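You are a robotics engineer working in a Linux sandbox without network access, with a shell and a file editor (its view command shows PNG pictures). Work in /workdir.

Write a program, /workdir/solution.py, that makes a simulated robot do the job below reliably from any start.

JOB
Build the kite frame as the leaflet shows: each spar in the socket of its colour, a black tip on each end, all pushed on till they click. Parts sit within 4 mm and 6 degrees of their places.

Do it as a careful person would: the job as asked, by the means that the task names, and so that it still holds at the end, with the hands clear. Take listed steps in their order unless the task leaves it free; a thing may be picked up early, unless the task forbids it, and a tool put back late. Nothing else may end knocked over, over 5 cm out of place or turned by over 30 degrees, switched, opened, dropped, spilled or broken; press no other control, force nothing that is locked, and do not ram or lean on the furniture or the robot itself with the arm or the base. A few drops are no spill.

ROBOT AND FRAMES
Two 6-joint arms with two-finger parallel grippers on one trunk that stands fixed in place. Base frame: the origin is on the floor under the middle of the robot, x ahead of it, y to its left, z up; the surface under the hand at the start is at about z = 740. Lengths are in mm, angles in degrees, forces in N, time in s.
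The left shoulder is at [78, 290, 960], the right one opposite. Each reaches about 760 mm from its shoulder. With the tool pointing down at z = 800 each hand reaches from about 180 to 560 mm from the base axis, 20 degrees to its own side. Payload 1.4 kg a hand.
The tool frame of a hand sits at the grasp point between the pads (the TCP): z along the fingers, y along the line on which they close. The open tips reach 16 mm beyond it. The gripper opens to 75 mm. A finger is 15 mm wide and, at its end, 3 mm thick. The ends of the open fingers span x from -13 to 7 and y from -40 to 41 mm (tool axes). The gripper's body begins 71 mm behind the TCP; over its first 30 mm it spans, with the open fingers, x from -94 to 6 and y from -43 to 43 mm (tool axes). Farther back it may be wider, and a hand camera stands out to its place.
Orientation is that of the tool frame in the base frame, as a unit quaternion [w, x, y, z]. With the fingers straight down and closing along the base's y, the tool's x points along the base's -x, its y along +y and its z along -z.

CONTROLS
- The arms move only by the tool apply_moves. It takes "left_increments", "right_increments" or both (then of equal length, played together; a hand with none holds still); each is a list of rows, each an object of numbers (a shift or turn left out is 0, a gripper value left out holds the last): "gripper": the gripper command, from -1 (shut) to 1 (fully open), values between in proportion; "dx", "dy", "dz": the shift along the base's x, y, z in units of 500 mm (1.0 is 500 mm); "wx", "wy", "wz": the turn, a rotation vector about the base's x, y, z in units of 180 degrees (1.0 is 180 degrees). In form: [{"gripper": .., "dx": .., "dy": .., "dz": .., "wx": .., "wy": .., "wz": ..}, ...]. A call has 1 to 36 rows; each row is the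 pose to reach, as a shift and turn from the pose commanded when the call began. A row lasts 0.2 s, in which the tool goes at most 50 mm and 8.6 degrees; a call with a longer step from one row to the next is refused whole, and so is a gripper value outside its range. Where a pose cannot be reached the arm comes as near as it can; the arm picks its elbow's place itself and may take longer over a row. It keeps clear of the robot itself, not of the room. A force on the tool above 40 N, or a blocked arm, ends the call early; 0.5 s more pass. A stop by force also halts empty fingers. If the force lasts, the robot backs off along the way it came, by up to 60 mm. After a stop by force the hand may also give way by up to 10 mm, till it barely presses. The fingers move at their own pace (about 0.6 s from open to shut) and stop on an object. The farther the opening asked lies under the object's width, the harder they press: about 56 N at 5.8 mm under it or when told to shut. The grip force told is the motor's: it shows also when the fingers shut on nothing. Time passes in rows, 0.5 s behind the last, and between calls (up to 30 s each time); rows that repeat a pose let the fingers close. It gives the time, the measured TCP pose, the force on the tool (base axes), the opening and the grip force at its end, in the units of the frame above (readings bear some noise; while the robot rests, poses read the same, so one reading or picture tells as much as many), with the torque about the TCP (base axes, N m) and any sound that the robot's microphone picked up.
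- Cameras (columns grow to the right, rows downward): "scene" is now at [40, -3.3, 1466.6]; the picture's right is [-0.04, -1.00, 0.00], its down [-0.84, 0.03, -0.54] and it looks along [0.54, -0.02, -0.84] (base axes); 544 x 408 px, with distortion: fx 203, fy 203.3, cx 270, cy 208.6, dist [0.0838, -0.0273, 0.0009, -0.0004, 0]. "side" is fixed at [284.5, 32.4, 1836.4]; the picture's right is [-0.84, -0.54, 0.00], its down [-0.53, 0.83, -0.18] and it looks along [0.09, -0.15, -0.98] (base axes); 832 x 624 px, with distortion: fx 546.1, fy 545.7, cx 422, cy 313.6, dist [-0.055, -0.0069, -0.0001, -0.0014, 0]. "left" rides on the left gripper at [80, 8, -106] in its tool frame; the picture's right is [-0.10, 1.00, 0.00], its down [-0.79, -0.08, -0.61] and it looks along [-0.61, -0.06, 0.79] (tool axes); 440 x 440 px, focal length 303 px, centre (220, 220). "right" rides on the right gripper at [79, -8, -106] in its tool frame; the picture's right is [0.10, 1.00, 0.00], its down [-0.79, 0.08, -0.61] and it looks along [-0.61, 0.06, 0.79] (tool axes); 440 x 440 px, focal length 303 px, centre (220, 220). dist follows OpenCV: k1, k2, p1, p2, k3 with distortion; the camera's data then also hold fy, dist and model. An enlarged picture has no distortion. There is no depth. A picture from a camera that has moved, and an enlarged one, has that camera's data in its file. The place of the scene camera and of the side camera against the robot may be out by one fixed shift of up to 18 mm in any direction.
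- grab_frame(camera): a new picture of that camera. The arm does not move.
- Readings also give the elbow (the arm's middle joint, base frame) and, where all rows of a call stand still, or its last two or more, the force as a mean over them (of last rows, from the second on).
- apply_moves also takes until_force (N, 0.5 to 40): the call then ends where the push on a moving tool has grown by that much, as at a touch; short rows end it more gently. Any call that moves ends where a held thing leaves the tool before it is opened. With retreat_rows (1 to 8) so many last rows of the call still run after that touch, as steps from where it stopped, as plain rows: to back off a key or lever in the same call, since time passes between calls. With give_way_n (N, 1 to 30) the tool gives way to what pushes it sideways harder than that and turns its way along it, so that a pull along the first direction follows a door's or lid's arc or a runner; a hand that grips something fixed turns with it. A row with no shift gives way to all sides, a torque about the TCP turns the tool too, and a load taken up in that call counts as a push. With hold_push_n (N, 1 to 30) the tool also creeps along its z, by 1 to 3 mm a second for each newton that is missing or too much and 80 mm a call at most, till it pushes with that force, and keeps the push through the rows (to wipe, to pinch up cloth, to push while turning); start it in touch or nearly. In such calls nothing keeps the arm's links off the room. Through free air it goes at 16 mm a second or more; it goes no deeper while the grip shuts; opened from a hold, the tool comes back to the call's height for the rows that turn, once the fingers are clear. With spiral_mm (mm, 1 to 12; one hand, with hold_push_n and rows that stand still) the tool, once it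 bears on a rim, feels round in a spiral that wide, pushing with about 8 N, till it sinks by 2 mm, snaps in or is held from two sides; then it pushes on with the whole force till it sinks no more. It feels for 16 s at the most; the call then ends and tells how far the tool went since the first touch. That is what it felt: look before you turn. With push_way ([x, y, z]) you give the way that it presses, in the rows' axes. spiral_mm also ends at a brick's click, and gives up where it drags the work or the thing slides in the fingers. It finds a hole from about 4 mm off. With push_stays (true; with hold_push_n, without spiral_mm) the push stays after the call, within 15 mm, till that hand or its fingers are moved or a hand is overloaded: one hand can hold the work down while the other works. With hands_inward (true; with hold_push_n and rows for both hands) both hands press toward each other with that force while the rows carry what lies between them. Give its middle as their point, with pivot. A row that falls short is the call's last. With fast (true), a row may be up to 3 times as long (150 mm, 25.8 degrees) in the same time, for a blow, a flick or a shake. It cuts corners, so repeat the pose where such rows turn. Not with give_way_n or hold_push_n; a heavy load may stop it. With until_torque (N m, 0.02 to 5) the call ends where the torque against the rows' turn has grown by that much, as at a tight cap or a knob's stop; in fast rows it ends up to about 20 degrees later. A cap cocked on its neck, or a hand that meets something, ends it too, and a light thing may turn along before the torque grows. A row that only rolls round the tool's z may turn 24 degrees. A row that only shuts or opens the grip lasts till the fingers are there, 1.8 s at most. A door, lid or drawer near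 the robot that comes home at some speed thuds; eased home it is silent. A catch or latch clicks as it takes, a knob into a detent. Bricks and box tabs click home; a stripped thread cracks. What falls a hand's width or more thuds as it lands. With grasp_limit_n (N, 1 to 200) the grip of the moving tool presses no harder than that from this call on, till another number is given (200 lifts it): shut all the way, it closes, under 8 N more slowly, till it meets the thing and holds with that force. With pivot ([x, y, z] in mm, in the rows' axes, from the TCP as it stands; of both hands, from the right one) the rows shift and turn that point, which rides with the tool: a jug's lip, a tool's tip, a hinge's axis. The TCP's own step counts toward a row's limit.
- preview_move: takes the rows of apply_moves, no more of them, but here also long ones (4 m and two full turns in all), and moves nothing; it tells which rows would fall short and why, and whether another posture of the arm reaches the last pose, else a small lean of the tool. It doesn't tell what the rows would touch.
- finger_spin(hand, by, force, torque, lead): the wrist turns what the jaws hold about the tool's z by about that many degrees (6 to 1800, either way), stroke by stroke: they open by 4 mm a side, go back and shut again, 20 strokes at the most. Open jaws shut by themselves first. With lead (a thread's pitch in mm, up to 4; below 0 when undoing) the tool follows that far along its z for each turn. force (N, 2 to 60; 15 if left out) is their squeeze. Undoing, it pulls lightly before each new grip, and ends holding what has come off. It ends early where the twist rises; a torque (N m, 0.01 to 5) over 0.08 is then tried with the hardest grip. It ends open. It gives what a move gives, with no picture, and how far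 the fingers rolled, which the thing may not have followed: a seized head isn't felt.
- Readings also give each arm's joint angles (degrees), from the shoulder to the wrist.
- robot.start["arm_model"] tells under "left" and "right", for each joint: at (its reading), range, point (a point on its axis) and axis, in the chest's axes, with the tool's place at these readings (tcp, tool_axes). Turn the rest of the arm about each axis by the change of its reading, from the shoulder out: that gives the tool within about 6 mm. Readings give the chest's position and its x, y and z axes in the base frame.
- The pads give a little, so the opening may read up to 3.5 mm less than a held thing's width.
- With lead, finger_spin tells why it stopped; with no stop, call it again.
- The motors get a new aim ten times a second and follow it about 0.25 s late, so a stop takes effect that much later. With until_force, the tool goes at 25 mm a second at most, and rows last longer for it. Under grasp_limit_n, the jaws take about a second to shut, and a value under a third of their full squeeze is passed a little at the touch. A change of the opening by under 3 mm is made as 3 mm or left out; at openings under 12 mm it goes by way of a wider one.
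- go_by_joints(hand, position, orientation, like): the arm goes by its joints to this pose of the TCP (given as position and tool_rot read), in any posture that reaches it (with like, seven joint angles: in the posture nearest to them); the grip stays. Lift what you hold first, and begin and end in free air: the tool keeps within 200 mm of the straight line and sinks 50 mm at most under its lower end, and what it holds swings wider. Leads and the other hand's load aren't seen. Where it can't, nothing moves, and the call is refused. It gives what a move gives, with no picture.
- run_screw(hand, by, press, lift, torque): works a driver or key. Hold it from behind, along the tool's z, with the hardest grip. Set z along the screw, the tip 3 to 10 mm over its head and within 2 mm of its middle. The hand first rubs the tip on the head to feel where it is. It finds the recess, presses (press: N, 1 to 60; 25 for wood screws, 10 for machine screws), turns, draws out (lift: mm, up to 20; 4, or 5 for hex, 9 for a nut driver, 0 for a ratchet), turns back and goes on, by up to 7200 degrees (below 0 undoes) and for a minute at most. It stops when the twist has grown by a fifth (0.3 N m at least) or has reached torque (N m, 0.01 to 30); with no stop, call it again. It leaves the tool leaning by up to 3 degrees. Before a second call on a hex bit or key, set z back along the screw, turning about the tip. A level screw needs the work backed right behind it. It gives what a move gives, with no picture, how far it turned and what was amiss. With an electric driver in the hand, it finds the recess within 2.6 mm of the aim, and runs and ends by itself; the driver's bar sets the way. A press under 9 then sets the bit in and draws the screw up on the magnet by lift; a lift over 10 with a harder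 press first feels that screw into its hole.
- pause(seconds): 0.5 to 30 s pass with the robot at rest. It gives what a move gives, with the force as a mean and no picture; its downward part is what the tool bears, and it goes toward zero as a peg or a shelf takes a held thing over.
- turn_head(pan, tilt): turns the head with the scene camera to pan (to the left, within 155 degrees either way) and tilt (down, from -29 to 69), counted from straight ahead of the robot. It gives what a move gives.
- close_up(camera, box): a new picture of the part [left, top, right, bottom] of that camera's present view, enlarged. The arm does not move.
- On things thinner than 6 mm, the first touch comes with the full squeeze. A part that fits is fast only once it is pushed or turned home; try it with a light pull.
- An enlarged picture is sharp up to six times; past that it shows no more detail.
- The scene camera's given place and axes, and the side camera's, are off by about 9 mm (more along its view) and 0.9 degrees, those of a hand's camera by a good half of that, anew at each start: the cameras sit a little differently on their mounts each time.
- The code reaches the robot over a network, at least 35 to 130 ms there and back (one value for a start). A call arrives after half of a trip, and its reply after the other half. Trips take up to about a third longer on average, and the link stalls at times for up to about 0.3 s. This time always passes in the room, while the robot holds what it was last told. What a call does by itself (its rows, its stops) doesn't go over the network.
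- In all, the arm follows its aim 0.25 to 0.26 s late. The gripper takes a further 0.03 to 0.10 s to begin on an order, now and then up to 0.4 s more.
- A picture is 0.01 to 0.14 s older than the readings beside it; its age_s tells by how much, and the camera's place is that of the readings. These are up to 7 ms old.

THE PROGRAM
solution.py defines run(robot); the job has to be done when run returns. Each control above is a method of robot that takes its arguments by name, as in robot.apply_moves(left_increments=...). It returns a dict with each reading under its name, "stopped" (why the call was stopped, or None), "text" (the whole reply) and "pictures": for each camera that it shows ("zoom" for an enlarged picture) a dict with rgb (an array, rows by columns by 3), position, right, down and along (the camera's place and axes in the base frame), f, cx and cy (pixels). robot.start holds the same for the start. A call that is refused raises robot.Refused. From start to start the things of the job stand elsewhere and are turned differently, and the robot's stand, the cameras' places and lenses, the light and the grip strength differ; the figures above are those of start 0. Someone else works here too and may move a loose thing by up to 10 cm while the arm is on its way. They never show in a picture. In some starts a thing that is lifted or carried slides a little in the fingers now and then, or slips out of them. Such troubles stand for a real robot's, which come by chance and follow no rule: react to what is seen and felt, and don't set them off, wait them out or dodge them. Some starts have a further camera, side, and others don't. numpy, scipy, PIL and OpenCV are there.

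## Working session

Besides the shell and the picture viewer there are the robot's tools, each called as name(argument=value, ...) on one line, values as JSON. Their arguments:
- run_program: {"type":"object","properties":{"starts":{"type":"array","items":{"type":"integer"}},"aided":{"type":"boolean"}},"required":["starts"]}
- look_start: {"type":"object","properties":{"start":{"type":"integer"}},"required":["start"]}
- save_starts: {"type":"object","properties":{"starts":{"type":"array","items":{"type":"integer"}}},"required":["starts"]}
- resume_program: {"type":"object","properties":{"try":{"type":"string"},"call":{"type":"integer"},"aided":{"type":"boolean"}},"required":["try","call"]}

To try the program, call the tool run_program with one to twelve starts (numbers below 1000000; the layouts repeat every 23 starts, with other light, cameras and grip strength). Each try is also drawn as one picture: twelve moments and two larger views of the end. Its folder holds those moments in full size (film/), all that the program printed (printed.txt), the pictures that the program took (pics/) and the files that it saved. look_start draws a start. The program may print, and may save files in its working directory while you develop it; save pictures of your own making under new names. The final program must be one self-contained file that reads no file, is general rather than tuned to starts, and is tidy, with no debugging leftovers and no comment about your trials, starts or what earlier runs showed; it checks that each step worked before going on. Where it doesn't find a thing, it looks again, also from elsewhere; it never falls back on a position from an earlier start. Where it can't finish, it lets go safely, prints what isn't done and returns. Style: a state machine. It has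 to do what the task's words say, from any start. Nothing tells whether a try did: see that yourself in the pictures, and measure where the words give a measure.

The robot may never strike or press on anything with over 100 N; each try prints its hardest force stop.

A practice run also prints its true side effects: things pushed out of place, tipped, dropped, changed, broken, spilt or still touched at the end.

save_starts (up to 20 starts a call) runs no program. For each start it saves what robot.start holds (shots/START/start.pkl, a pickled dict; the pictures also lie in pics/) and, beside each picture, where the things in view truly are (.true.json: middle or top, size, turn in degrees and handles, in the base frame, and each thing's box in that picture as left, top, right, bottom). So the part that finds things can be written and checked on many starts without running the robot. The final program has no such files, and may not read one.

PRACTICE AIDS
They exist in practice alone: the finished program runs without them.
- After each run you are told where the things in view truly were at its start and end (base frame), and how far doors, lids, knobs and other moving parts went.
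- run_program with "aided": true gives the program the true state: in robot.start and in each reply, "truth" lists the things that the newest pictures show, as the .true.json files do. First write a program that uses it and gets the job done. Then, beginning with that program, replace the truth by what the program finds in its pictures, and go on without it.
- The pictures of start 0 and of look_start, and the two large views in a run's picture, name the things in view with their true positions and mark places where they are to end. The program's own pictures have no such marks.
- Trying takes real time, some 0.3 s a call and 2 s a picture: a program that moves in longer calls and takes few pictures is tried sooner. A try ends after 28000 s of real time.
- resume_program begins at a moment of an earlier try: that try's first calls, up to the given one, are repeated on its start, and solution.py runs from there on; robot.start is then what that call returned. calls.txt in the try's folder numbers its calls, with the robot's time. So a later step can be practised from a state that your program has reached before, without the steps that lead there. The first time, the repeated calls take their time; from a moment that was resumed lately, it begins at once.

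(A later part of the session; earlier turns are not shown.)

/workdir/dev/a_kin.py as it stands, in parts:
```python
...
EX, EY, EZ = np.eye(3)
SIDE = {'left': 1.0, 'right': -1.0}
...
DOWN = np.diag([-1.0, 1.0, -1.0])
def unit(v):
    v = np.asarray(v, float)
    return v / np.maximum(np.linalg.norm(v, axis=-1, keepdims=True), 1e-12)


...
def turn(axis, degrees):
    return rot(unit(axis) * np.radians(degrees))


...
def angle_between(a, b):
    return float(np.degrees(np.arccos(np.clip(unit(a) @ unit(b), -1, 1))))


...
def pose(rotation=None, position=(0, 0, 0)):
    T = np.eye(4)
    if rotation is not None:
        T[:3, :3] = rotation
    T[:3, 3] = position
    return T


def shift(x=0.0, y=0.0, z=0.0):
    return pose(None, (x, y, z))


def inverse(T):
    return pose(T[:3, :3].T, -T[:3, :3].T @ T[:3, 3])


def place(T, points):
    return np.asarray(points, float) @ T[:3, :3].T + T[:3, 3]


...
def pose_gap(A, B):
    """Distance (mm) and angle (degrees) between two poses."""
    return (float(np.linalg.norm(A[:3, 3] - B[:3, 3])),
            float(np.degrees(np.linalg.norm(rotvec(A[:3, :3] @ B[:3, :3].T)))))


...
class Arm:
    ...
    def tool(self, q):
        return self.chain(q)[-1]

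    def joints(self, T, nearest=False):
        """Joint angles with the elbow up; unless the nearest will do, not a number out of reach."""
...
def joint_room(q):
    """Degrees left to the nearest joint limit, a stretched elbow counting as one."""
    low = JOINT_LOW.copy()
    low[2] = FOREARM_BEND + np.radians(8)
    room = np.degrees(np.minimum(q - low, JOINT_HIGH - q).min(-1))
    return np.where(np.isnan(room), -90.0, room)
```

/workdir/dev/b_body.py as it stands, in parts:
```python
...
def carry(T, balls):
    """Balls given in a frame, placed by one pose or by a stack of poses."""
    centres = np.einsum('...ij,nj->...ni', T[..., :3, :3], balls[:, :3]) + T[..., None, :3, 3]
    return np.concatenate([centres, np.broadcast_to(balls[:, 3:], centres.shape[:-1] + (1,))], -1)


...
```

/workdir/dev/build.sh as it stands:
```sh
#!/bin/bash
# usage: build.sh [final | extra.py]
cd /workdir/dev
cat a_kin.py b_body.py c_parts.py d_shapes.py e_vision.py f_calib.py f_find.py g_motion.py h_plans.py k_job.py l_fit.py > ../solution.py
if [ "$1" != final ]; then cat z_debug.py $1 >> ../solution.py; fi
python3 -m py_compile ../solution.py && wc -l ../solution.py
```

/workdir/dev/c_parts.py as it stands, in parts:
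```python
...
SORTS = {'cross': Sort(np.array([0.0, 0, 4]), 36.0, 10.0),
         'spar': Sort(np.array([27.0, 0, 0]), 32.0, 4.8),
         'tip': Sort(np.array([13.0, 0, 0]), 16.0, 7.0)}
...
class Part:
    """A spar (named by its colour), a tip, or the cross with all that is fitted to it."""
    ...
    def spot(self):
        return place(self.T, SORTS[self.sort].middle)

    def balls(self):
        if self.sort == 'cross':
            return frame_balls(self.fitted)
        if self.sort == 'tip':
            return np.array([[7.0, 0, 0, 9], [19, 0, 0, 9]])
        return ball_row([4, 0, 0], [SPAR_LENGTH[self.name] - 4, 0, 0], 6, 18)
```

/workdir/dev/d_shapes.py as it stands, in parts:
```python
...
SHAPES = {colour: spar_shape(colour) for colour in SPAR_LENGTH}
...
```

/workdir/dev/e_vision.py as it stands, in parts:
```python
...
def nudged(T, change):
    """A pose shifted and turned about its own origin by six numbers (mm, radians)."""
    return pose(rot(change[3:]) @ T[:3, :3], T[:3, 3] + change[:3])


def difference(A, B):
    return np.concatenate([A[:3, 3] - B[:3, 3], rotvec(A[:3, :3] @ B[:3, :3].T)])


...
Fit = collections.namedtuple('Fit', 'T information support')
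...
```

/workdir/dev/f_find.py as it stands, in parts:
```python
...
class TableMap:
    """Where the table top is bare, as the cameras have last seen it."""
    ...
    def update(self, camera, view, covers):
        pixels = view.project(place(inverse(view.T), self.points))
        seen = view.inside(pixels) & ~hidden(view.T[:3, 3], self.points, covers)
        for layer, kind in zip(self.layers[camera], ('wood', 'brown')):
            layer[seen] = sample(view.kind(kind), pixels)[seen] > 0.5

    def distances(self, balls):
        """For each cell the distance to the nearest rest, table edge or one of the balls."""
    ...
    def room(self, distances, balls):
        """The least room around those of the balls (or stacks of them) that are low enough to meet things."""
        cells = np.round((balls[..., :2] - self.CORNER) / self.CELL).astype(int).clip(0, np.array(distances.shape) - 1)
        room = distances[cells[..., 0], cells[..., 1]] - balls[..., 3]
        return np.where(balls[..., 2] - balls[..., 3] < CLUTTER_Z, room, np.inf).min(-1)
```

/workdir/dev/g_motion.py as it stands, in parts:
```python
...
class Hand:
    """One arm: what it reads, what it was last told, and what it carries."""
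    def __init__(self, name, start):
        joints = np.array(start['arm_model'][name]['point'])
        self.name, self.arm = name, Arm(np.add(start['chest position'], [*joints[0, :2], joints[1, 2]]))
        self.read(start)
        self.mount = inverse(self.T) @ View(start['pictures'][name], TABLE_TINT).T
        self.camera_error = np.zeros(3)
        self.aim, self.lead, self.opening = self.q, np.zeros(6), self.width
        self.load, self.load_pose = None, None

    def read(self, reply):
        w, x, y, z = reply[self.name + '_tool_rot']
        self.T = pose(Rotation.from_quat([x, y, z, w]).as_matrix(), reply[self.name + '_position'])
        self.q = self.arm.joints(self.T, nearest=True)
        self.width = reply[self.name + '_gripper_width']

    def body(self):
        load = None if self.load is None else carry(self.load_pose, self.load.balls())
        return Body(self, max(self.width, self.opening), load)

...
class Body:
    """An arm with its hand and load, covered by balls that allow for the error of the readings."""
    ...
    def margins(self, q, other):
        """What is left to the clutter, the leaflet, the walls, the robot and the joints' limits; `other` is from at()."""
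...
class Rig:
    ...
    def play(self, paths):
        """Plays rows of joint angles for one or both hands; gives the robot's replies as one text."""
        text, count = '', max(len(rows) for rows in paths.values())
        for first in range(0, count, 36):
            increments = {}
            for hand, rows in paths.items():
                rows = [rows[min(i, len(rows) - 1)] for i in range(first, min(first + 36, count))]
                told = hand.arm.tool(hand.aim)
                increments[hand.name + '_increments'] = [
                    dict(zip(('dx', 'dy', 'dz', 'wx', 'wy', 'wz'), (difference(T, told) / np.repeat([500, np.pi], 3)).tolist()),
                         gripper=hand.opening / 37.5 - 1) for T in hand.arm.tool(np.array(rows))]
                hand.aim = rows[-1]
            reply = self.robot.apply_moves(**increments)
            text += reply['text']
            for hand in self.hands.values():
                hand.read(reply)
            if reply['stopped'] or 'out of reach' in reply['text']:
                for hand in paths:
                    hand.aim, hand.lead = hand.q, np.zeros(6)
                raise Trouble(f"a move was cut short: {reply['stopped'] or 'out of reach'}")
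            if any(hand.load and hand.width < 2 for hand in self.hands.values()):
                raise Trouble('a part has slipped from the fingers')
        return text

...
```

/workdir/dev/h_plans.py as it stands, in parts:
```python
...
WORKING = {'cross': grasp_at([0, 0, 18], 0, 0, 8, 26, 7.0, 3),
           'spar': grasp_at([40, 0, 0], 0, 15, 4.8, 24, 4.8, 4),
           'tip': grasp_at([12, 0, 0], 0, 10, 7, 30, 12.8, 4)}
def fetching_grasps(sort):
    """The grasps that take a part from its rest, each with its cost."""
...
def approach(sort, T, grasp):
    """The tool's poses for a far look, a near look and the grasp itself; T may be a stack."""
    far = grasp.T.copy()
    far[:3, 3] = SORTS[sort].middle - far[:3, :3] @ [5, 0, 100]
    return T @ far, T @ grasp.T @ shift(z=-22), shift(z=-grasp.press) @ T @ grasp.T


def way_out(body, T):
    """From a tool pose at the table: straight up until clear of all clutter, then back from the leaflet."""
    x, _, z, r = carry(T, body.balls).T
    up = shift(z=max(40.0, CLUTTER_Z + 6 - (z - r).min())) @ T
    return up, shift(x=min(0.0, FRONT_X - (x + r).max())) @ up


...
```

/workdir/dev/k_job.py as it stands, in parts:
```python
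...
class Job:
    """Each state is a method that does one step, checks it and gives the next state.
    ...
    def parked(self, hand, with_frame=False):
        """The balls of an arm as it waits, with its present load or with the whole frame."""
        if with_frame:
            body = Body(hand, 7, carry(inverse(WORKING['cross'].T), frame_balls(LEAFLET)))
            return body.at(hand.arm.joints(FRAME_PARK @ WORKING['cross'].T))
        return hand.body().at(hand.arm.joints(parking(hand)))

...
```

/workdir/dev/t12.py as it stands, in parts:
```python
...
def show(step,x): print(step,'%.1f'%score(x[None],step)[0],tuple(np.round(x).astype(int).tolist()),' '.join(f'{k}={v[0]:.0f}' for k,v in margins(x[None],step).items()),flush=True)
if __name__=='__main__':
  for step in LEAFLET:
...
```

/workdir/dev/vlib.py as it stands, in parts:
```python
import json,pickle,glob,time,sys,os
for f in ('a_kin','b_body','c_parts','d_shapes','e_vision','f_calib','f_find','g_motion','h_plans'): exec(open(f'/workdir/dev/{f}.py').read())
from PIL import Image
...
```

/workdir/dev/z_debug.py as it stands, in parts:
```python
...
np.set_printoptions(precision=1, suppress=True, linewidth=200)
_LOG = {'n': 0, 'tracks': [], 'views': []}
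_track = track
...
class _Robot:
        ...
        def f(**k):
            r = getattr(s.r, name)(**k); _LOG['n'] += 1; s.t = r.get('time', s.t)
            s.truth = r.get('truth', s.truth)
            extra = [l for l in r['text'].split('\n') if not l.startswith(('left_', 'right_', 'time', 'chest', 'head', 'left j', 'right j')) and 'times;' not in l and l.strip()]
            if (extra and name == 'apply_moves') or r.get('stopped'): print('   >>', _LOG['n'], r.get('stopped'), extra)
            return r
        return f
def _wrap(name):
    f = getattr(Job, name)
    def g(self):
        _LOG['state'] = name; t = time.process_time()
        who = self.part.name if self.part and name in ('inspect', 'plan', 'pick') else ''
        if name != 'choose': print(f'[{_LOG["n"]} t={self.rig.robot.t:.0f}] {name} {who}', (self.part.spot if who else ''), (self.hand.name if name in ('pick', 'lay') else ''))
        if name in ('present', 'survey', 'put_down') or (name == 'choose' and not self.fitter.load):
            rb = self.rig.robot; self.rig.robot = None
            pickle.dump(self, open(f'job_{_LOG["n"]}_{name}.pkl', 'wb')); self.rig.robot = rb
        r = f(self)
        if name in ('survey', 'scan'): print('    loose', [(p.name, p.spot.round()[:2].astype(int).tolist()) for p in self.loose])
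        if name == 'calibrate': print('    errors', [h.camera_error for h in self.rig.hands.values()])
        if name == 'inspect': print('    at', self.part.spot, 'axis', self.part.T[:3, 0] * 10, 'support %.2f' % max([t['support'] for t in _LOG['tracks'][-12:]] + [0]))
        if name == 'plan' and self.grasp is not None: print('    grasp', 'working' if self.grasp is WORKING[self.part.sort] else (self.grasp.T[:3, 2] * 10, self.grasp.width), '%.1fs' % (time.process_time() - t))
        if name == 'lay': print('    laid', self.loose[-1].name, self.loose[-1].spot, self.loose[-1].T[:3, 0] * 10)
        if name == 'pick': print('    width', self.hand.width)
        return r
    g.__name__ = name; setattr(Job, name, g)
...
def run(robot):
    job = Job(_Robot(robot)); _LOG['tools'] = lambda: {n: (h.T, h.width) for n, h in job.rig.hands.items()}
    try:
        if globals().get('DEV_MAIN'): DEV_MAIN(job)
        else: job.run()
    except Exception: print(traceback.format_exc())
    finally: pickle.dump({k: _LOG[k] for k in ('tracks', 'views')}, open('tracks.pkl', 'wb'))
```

```bash
cd /workdir; wc -l dev/[a-l]_*.py dev/z_debug.py; python3 - <<'E'
s=open('dev/z_debug.py').read()
a=s.index("            rb = self.rig.robot"); b=s.index("        r = f(self)")
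s=s[:a]+"""            pickle.dump(_dump(self), open(f'job_{_LOG["n"]}_{name}.pkl', 'wb'))
"""+s[b:]
s=s.replace("def _wrap(name):",'''def _dump(j):
    P = lambda p: None if p is None else dict(name=p.name, T=p.T, known=p.known, laid=p.laid)
    return dict(loose=[P(p) for p in j.loose], fitted=list(j.fitted), layers=dict(j.table.layers), tints=j.rig.tints,
                hands={n: dict(load=P(h.load), **{k: getattr(h, k) for k in ('mount', 'camera_error', 'aim', 'lead', 'opening', 'load_pose')}) for n, h in j.rig.hands.items()})
def _restore(j, d):
    j.fitted += d['fitted']; j.uncalibrated = []; j.table.layers.update(d['layers']); j.rig.tints = d['tints']
    def P(p):
        if p is None: return None
        q = Part(p['name'], np.zeros(3), j.fitted if p['name'] == 'cross' else []); q.T, q.known, q.laid = p['T'], p['known'], p['laid']; return q
    j.loose = [P(p) for p in d['loose']]
    for n, h in j.rig.hands.items():
        for k, v in d['hands'][n].items(): setattr(h, k, P(v) if k == 'load' else v)
def _wrap(name):''')
open('dev/z_debug.py','w').write(s)
E
dev/build.sh
```

```text
  164 dev/a_kin.py
   43 dev/b_body.py
   62 dev/c_parts.py
   97 dev/d_shapes.py
  224 dev/e_vision.py
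   34 dev/f_calib.py
   87 dev/f_find.py
  224 dev/g_motion.py
  125 dev/h_plans.py
  300 dev/k_job.py
  172 dev/l_fit.py
   58 dev/z_debug.py
 1590 total
1601 ../solution.py
```

run_program(starts=[3])

```text
start 3: the program ran to its end; ended at 2 s after 16 calls; force stops 0; side effects: none; picture: runs/018_start3/film.png
truly, at the start (base frame, mm): centre cross middle [472.0, 199.0, 757.0], turned 151.0 degrees; yellow spar middle [629.0, -189.0, 759.0], turned -67.0 degrees; spar tip middle [682.0, 425.0, 761.0], turned -38.0 degrees; blue spar middle [624.0, -154.0, 759.0], turned -67.0 degrees; spar tip middle [435.0, -254.0, 761.0], turned -15.0 degrees; red spar middle [611.0, -123.0, 759.0], turned -67.0 degrees; spar tip middle [716.0, 398.0, 761.0], turned -38.0 degrees; green spar middle [650.0, -217.0, 759.0], turned -67.0 degrees; spar tip middle [478.0, -265.0, 761.0], turned -15.0 degrees; tip board middle [455.0, -260.0, 748.0], turned -105.0 degrees
truly, at the end (base frame, mm): centre cross middle [472.0, 199.0, 757.0], turned 151.0 degrees; yellow spar middle [629.0, -189.0, 759.0], turned -67.0 degrees; spar tip middle [682.0, 425.0, 761.0], turned -38.0 degrees; blue spar middle [624.0, -154.0, 759.0], turned -67.0 degrees; spar tip middle [435.0, -254.0, 761.0], turned -15.0 degrees; red spar middle [611.0, -123.0, 759.0], turned -67.0 degrees; spar tip middle [716.0, 398.0, 761.0], turned -38.0 degrees; green spar middle [650.0, -217.0, 759.0], turned -67.0 degrees; spar tip middle [478.0, -265.0, 761.0], turned -15.0 degrees; tip board middle [455.0, -260.0, 748.0], turned -105.0 degrees
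[0 t=0] survey   
survey: 1.0026666666666664 is not a number from -1 to 1
[0 t=0] recover   
[0 t=0] survey   
survey: 1.0026666666666664 is not a number from -1 to 1
[0 t=0] recover   
[0 t=0] survey   
survey: 1.0026666666666664 is not a number from -1 to 1
[0 t=0] recover   
[0 t=0] survey   
survey: 1.0026666666666664 is not a number from -1 to 1
[0 t=0] recover   
[0 t=0] survey   
survey: 1.0026666666666664 is not a number from -1 to 1
[0 t=0] recover   
[0 t=0] survey   
survey: 1.0026666666666664 is not a number from -1 to 1
[0 t=0] recover   
[0 t=0] survey   
survey: 1.0026666666666664 is not a number from -1 to 1
[0 t=0] recover   
[0 t=0] survey   
survey: 1.0026666666666664 is not a number from -1 to 1
[0 t=0] recover   
[0 t=0] survey   
survey: 1.0026666666666664 is not a number from -1 to 1
[0 t=0] recover   
[0 t=0] survey   
survey: 1.0026666666666664 is not a number from -1 to 1
[0 t=0] recover   
[0 t=0] survey   
survey: 1.0026666666666664 is not a number from -1 to 1
[0 t=0] recover   
[0 t=0] survey   
survey: 1.0026666666666664 is not a number from -1 to 1
[0 t=0] recover   
[0 t=0] survey   
survey: 1.0026666666666664 is not a number from -1 to 1
[0 t=0] recover   
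[0 t=0] survey   
survey: 1.0026666666666664 is not a number from -1 to 1
[0 t=0] give_up   
[0 t=0] recover   
[0 t=0] finish   
the left hand is not parked: 1.0026666666666664 is not a number from -1 to 1
the right hand is not parked: 1.0026666666666664 is not a number from -1 to 1
Not done: blue spar, yellow spar, green spar, red spar, tip of the blue spar, tip of the yellow spar, tip of the green spar, tip of the red spar
```

```bash
cd /workdir; python3 - <<'E'
def sub(f,a,b):
    s=open(f).read(); assert a in s,(f,a); open(f,'w').write(s.replace(a,b))
s=open('dev/g_motion.py').read()
a=s.index("        text, count = '', max("); b=s.index("            text += reply['text']")
s=s[:a]+'''        text, count = '', max(len(rows) for rows in paths.values())
        for first in range(0, count, 36):
            chunks = {hand: rows[first:first + 36] for hand, rows in paths.items()}
            reply = self.robot.apply_moves(**{hand.name + '_increments': hand.increments(rows) for hand, rows in chunks.items()})
            for hand, rows in chunks.items():
                hand.aim = rows[-1]
'''+s[b:]
s=s.replace('''    def body(self):
''','''    def increments(self, rows):
        """Rows of joint angles as the robot takes them: shifts and turns from the pose last told."""
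        told, units = self.arm.tool(self.aim), np.repeat([500, np.pi], 3)
        return [dict(zip(('dx', 'dy', 'dz', 'wx', 'wy', 'wz'), (difference(T, told) / units).tolist()),
                     gripper=min(self.opening / 37.5 - 1, 1.0)) for T in self.arm.tool(np.array(rows))]

    def body(self):
''',1)
open('dev/g_motion.py','w').write(s)
sub('dev/z_debug.py',"_LOG = {","_FILE = open('log.txt', 'w'); _print = print\ndef print(*a, **k): _print(*a, file=_FILE, flush=True, **k)\n_LOG = {")
sub('dev/z_debug.py',"    finally: pickle.dump(","    finally:\n        _FILE.close(); L = open('log.txt').read().split('\\n'); _print(sum(' recover' in l for l in L), 'recoveries;', L[-2][:150])\n        pickle.dump(")
E
cat > dev/mock.py <<'E'
# kinematic dry run of the whole job on the saved layouts, with vision replaced by the truth
import sys,os,pickle,json,glob,time
src=''.join(open(f'/workdir/dev/{f}.py').read() for f in 'a_kin b_body c_parts d_shapes e_vision f_calib f_find g_motion h_plans k_job l_fit'.split())
exec(src); np.set_printoptions(precision=0,suppress=True,linewidth=200)
class Refused(Exception): pass
def layout(i):
    th={}
    for f in glob.glob(f'/workdir/shots/{i}/pics/*.true.json'):
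        for t in json.load(open(f))['things']: th[(t['name'],tuple(t['centre']))]=t
    return list(th.values())
class Mock:
    Refused=Refused
    def __init__(s,i,rng=None):
        s.start=pickle.load(open(f'/workdir/shots/{i}/start.pkl','rb')); s.r=dict(s.start); s.n=s.pics=s.rows=0; s.things=[]; s.rests=[]; s.held={}; s.min={}
        s.T={h:Hand(h,s.start).T for h in SIDE}
        for t in layout(i):
            c=np.array(t['centre']); n=t['name']
            if n=='centre cross': s.things.append(['cross',pose(turn(EZ,t['yaw']),c-[0,0,7])])
            elif n=='spar tip': s.things.append(['tip',pose(turn(EZ,t['yaw']+90),c)@shift(-13)])
            elif n.endswith(' spar'): s.things.append([n.split()[0],pose(turn(EZ,t['yaw']+90),c)@shift(-t['size'][2]/2)])
            elif n in('spar rest','tip board'): s.rests.append((pose(turn(EZ,t['yaw']),c),np.array(t['size'])/2))
    def apply_moves(s,**k):
        s.n+=1
        for key,rows in k.items():
            h=key.split('_')[0]; T0=P=s.T[h]; assert 1<=len(rows)<=36; s.rows+=len(rows)
            for r in rows:
                T=nudged(T0,np.array([r[a] for a in('dx','dy','dz','wx','wy','wz')])*np.repeat([500,np.pi],3)); d,a=pose_gap(T,P); P=T
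                if d>50 or a>8.6: raise Refused(f'step {d:.0f} {a:.1f}')
                assert -1<=r['gripper']<=1
            s.T[h]=T; w=(r['gripper']+1)*37.5
            if h in s.held:
                t,rel,wd=s.held[h]; t[1]=T@rel
                if w>1: del s.held[h]
                else: w=wd
            elif w<1:
                t=min(s.things,key=lambda t:np.linalg.norm(place(t[1],[{'cross':0,'tip':13}.get(t[0],50),0,0])-T[:3,3])); w=s.job.grasp.width; s.held[h]=(t,inverse(T)@t[1],w)
            q=Rotation.from_matrix(T[:3,:3]).as_quat(); s.r.update({h+'_position':T[:3,3],h+'_tool_rot':np.roll(q,1),h+'_gripper_width':w})
        s.r.update(text='',stopped=None); return s.r
    def close_up(s,camera,box): s.pics+=1; return dict(pictures={'zoom':s.start['pictures'][camera]})
    def grab_frame(s,camera): s.pics+=1; return dict(pictures=s.start['pictures'])
def track(view,shape,expected,spread,tilt,others=()):
    name=next(k for k,v in SHAPES.items() if v is shape)
    if name=='end': return Fit(expected,None,1.)
    T=min((t[1] for t in M.things if t[0]==name),key=lambda T:np.linalg.norm(T[:3,3]-expected[:3,3]))
    return Fit(T,None,1.)
def sightings(view,covers): return [(t[0],place(t[1],SORTS[t[0] if t[0] in SORTS else 'spar'].middle)) for t in M.things if not any(t is v[0] for v in M.held.values())]
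def camera_error(*a): return np.zeros(3)
def upd(self,camera,view,covers):
    P=self.points; L=self.layers['x']; L[0]=(P[...,0]>EDGE)&(P[...,0]<720)&(abs(P[...,1])<590)
    for T,h in M.rests: L[1]|=(abs(place(inverse(T),P))[...,:2]<h[:2]+4).all(-1)
TableMap.update=upd
def insert(self):
    t=M.held['right'][0]; M.things=[x for x in M.things if x is not t]; return self.release
Job.insert=insert
EDGE=int(os.environ.get('EDGE',260)); V=os.environ.get('V')
_lay=Job.lay;_pick=Job.pick
def lay(self):
    p=self.hand.load; r=_lay(self); room=self.table.room(self.distances(p),carry(p.T,p.balls())); M.log.append(f'({p.spot[0]:.0f},{p.spot[1]:.0f})r{room:.0f}'); return r
def pick(self):
    g=self.grasp; M.log.append(f"{self.hand.name[0].upper()}:{self.part.name[:3]}"+('' if g is WORKING[self.part.sort] else f"/{angle_between(g.T[:3,2],-EZ):.0f}{'b' if g.width==12.8 else ''}")); return _pick(self)
Job.lay=lay;Job.pick=pick
if __name__=='__main__':
  for i in map(int,sys.argv[1:]):
    M=Mock(i); M.log=[]; t=time.time(); M.job=Job(M); M.job.run(); print(i,M.n,'calls',M.pics,'pics',M.rows,'rows %.0fs'%(time.time()-t),' '.join(M.log),flush=True)
E
export OMP_NUM_THREADS=1 OPENBLAS_NUM_THREADS=1; python3 dev/mock.py 3 2>&1 | tail -30
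```

```text
plan: no hand can take the tip
plan: no hand can take the tip
plan: no hand can take the tip
plan: no hand can take the tip
plan: no hand can take the tip
plan: no hand can take the tip
plan: no hand can take the tip
plan: no hand can take the tip
plan: no hand can take the tip
plan: no hand can take the tip
plan: no hand can take the tip
plan: no hand can take the tip
plan: no hand can take the tip
plan: no hand can take the tip
Not done: blue spar, yellow spar, green spar, red spar, tip of the blue spar, tip of the yellow spar, tip of the green spar, tip of the red spar
3 22 calls 44 pics 77 rows 2s 
```

```bash
cd /workdir; cat > /tmp/d.py <<'E'
__name__='x'
exec(open('/workdir/dev/mock.py').read())
M=Mock(3); J=Job(M); h=J.holder; other=J.parked(J.fitter)
for n,T in M.things:
  if n=='tip' and T[0,3]>650:
    p=Part('tip',np.zeros(3)); p.T=T; print(p.spot)
    for c,g in fetching_grasps('tip'):
        if c%15<8: continue
        tools=approach('tip',T,g); b=Body(h,g.opening); tl=np.array(tools+way_out(b,tools[2])); q=h.arm.joints(tl); cam=carry(tl,b.balls[b.far:])[:,0]
        print(round(c),g.T[:3,2]*10,joint_room(q),b.margins(q,other)[:,2:].min(0),(cam[:,2]-cam[:,3]).min(),np.degrees(q[2]))
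E
python3 /tmp/d.py
```

```text
[682. 425. 761.]
9 [ 0.  5. -9.] [-90. -90. -90. -90. -90.] [ 202.   25.  -71.  164.  487.  441. -372.] 802.6673608363337 [   9.   nan   nan   nan  -20. -137.]
9 [-0. -5. -9.] [-90. -90. -90. -90.  -6.] [  60.   63.  -74.  115.  490.  444. -372.] 802.6673608363337 [14. nan nan nan 22. 49.]
24 [ 5.  0. -9.] [-90. -90. -90. -90.  10.] [ 110.   60.  -78.  109.  487.  441. -372.] 804.6673608363337 [  8.  nan  nan  nan -19. -40.]
24 [-5.  0. -9.] [-90. -90. -90. -90. -90.] [ 242.  -12.  -75.  159.  490.  444. -372.] 804.6673608363337 [ 14.  nan  nan  nan  17. 145.]
12 [ 0.  6. -8.] [-90. -90. -90. -90. -90.] [ 196.   16.  -69.  165.  486.  440. -372.] 786.0455496370297 [   7.   nan   nan   nan  -24. -140.]
12 [-0. -6. -8.] [-90. -90. -90. -90.  14.] [  55.   63.  -70.  130.  490.  444. -372.] 786.0455496370297 [16. nan nan nan 28. 49.]
27 [ 6.  0. -8.] [ -2. -90. -90. -90.  25.] [ 121.   60.  -84.  110.  487.  441. -372.] 788.0455496370297 [  7.  nan  nan  nan -24. -39.]
27 [-6.  0. -8.] [-90. -90. -90. -90. -90.] [ 241.  -12.  -72.  159.  490.  444. -372.] 788.0455496370297 [ 15.  nan  nan  nan  20. 148.]
14 [ 0.  7. -7.] [-90. -90. -90. -90. -90.] [ 190.    7.  -68.  165.  486.  440. -372.] 768.5202775908971 [   6.   nan   nan   nan  -28. -144.]
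14 [-0. -7. -7.] [  6. -90. -90. -90.  23.] [  17.   64.  -75.  132.  491.  445. -372.] 768.5202775908971 [18. nan nan nan 34. 48.]
29 [ 7.  0. -7.] [30. 18.  9.  1. 35.] [132. 370. 386. 120. 507. 501.  -7.] 770.5202775908971 [  5.  78.  31.  39. -29. -38.]
29 [-7.  0. -7.] [-90. -90. -90. -90. -90.] [ 241.  -12.  -70.  159.  490.  444. -372.] 770.5202775908971 [ 16.  nan  nan  nan  23. 152.]
[716. 398. 761.]
9 [ 0.  5. -9.] [-90. -90. -90. -90. -90.] [ 202.   17.  -72.  163.  486.  440. -372.] 802.6673608363337 [   6.   nan   nan   nan  -19. -140.]
9 [-0. -5. -9.] [-90. -90. -90. -90.  12.] [  87.   62.  -75.  120.  489.  443. -372.] 802.6673608363337 [11. nan nan nan 21. 46.]
24 [ 5.  0. -9.] [-90. -90. -90. -90.  14.] [ 137.   60.  -77.  112.  486.  440. -372.] 804.6673608363337 [  6.  nan  nan  nan -20. -43.]
24 [-5.  0. -9.] [-90. -90. -90. -90. -90.] [ 242.  -10.  -72.  160.  489.  443. -372.] 804.6673608363337 [ 11.  nan  nan  nan  18. 142.]
12 [ 0.  6. -8.] [-90. -90. -90. -90. -90.] [ 196.   10.  -69.  164.  486.  440. -372.] 786.0455496370297 [   5.   nan   nan   nan  -23. -143.]
12 [-0. -6. -8.] [-90. -90. -90. -90.  23.] [  82.   62.  -72.  132.  489.  443. -372.] 786.0455496370297 [13. nan nan nan 26. 45.]
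27 [ 6.  0. -8.] [-90. -90. -90. -90.  26.] [ 148.   60.  -83.  125.  485.  439. -372.] 788.0455496370297 [  4.  nan  nan  nan -25. -42.]
27 [-6.  0. -8.] [-90. -90. -90. -90. -90.] [ 242.  -11.  -70.  160.  489.  443. -372.] 788.0455496370297 [ 12.  nan  nan  nan  22. 146.]
14 [ 0.  7. -7.] [-90. -90. -90. -90. -90.] [ 190.    3.  -69.  164.  485.  439. -372.] 768.5202775908971 [   4.   nan   nan   nan  -26. -147.]
14 [-0. -7. -7.] [-90. -90. -90. -90.  30.] [  79.   63.  -77.  142.  490.  444. -372.] 768.5202775908971 [14. nan nan nan 32. 44.]
29 [ 7.  0. -7.] [-90. -90. -90. -90.  35.] [ 159.   60.  -84.  135.  484.  438. -372.] 770.5202775908971 [  3.  nan  nan  nan -31. -41.]
29 [-7.  0. -7.] [-90. -90. -90. -90. -90.] [ 241.  -12.  -69.  160.  489.  443. -372.] 770.5202775908971 [ 13.  nan  nan  nan  25. 149.]
```

```bash
cd /workdir; cat > /tmp/d.py <<'E'
__name__='x'
exec(open('/workdir/dev/mock.py').read())
def reach_spare(arm,T):
    # mm of radial shift still possible
    u=unit((T[:3,3]-arm.base)*[1,1,0]); d=np.arange(-80,81,2.); Ts=np.tile(T,(len(d),1,1)); Ts[:,:3,3]+=d[:,None]*u
    ok=joint_room(arm.joints(Ts))>1
    return d[ok].max() if ok.any() else -99
for i in range(23):
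  M=Mock(i); J=Job(M)
  for n,T in M.things:
    sort=n if n in SORTS else 'spar'; pt={'tip':13,'spar':62,'cross':0}[sort]; P=place(T,[pt,0,0])
    h=min(J.rig.hands.values(),key=lambda h:np.linalg.norm(P-h.arm.base)); d=np.linalg.norm((P-h.arm.base)[:2])
    if d<585: continue
    o=[]
    for yaws in ([(90,270),(0,180)] if sort=='tip' else [(0,180)]):
      o.append([int(max(reach_spare(h.arm,T@pose(turn(EZ,y)@DOWN@turn(EX,r*s)@turn(EY,p),[pt,0,0])@shift(-2,0,-14)) for y in yaws for s in(-1,1) for p in(-42,-30,-15,0,15,30))) for r in (0,10,20,30)])
    print(i,n,P[:2],h.name,'%.0f'%d,'off radial %.0f'%min(angle_between(s*T[:3,0],(P-h.arm.base)*[1,1,0]) for s in(1,-1)),o)
E
python3 /tmp/d.py
```

```text
3 tip [682. 425.] left 634 off radial 41 [[-16, 16, 46, 72], [0, 28, 52, 74]]
3 tip [716. 398.] left 663 off radial 43 [[-40, -8, 20, 44], [-34, -4, 22, 46]]
6 tip [657. 260.] left 598 off radial 61 [[54, 72, 80, 80], [0, 34, 68, 80]]
9 tip [671. 277.] left 612 off radial 88 [[58, 58, 58, 58], [-80, -36, 10, 52]]
13 tip [ 675. -349.] right 617 off radial 71 [[44, 58, 70, 80], [-50, -8, 32, 68]]
14 tip [676. 395.] left 623 off radial 62 [[30, 48, 66, 80], [-30, 6, 40, 74]]
15 tip [ 637. -402.] right 586 off radial 77 [[80, 80, 80, 80], [-36, 6, 48, 80]]
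16 yellow [599. -29.] right 603 off radial 50 [[14, 48, 78, 80]]
16 tip [634. 449.] left 593 off radial 36 [[16, 52, 80, 80], [48, 74, 80, 80]]
16 red [613.  39.] left 611 off radial 2 [[58, 58, 60, 58]]
16 tip [668. 422.] left 620 off radial 40 [[-4, 30, 60, 80], [16, 42, 68, 80]]
18 tip [ 651. -349.] right 593 off radial 78 [[74, 80, 80, 80], [-46, -4, 38, 78]]
19 yellow [665.  -6.] right 673 off radial 7 [[-4, 0, 4, 6]]
19 blue [602.  -7.] right 616 off radial 5 [[52, 56, 58, 58]]
19 red [616.  44.] left 613 off radial 58 [[-6, 28, 60, 80]]
19 green [672. -42.] right 665 off radial 10 [[2, 10, 14, 20]]
20 tip [660. 305.] left 600 off radial 80 [[68, 74, 78, 80], [-60, -16, 28, 68]]
20 tip [ 658. -304.] right 598 off radial 56 [[46, 70, 80, 80], [14, 48, 78, 80]]
21 tip [677. 363.] left 620 off radial 60 [[30, 50, 70, 80], [-20, 14, 48, 80]]
22 tip [ 651. -443.] right 608 off radial 88 [[62, 62, 62, 60], [-78, -32, 14, 56]]
22 tip [ 694. -452.] right 652 off radial 89 [[18, 18, 18, 16], [-99, -76, -30, 12]]
```

```bash
cd /workdir/dev; ls -la; wc -l *.py; cat build.sh
```

```text
total 232
drwxr-xr-x 2 agent agent  4096 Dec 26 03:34 .
drwxr-xr-x 8 agent agent  4096 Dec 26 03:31 ..
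-rw-r--r-- 1 agent agent  5805 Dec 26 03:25 a_kin.py
-rw-r--r-- 1 agent agent  2379 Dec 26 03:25 b_body.py
-rw-r--r-- 1 agent agent  2282 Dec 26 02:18 base0.py
-rwxr-xr-x 1 agent agent   330 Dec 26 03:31 build.sh
-rw-r--r-- 1 agent agent  2715 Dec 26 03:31 c_parts.py
-rw-r--r-- 1 agent agent  4730 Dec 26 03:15 d_shapes.py
-rw-r--r-- 1 agent agent  1809 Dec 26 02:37 e1.py
-rw-r--r-- 1 agent agent  2008 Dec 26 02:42 e2.py
-rw-r--r-- 1 agent agent  1887 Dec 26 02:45 e3.py
-rw-r--r-- 1 agent agent   281 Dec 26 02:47 e4.py
-rw-r--r-- 1 agent agent  1300 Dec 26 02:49 e5.py
-rw-r--r-- 1 agent agent  3602 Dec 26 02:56 e6.py
-rw-r--r-- 1 agent agent 12033 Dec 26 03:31 e_vision.py
-rw-r--r-- 1 agent agent  1980 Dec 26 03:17 f_calib.py
-rw-r--r-- 1 agent agent  4537 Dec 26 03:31 f_find.py
-rw-r--r-- 1 agent agent 11414 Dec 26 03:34 g_motion.py
-rw-r--r-- 1 agent agent  6425 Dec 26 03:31 h_plans.py
-rw-r--r-- 1 agent agent 15760 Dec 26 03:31 k_job.py
-rw-r--r-- 1 agent agent   983 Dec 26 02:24 kin0.py
-rw-r--r-- 1 agent agent  9075 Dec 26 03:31 l_fit.py
-rwxr-xr-x 1 agent agent    44 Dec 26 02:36 last.sh
-rw-r--r-- 1 agent agent  4176 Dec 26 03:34 mock.py
-rw-r--r-- 1 agent agent   588 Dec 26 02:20 mont.py
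-rw-r--r-- 1 agent agent  1094 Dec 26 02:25 t1.py
-rw-r--r-- 1 agent agent   425 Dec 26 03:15 t10.py
-rw-r--r-- 1 agent agent   660 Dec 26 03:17 t11.py
-rw-r--r-- 1 agent agent  4275 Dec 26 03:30 t12.py
-rw-r--r-- 1 agent agent   369 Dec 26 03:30 t13.py
-rw-r--r-- 1 agent agent  1549 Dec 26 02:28 t2.py
-rw-r--r-- 1 agent agent  3126 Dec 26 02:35 t3.py
-rw-r--r-- 1 agent agent   816 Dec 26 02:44 t4.py
-rw-r--r-- 1 agent agent  1392 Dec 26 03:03 t5.py
-rw-r--r-- 1 agent agent  1611 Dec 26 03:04 t6.py
-rw-r--r-- 1 agent agent  5673 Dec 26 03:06 t7.py
-rw-r--r-- 1 agent agent  1376 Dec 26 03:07 t8.py
-rw-r--r-- 1 agent agent   940 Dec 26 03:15 t9.py
-rw-r--r-- 1 agent agent  2469 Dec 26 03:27 vlib.py
-rw-r--r-- 1 agent agent  3408 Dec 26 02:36 x_exp.py
-rw-r--r-- 1 agent agent  4978 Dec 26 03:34 z_debug.py
   164 a_kin.py
    43 b_body.py
    48 base0.py
    62 c_parts.py
    97 d_shapes.py
    30 e1.py
    39 e2.py
    37 e3.py
     8 e4.py
    23 e5.py
    52 e6.py
   224 e_vision.py
    34 f_calib.py
    87 f_find.py
   225 g_motion.py
   125 h_plans.py
   300 k_job.py
    15 kin0.py
   172 l_fit.py
    64 mock.py
    13 mont.py
    20 t1.py
    10 t10.py
     9 t11.py
    58 t12.py
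    10 t13.py
    25 t2.py
    45 t3.py
    18 t4.py
    23 t5.py
    26 t6.py
    83 t7.py
    21 t8.py
    13 t9.py
    41 vlib.py
    62 x_exp.py
    73 z_debug.py
  2399 total
#!/bin/bash
# usage: build.sh [final | extra.py]
cd /workdir/dev
cat a_kin.py b_body.py c_parts.py d_shapes.py e_vision.py f_calib.py f_find.py g_motion.py h_plans.py k_job.py l_fit.py > ../solution.py
if [ "$1" != final ]; then cat z_debug.py $1 >> ../solution.py; fi
python3 -m py_compile ../solution.py && wc -l ../solution.py
```

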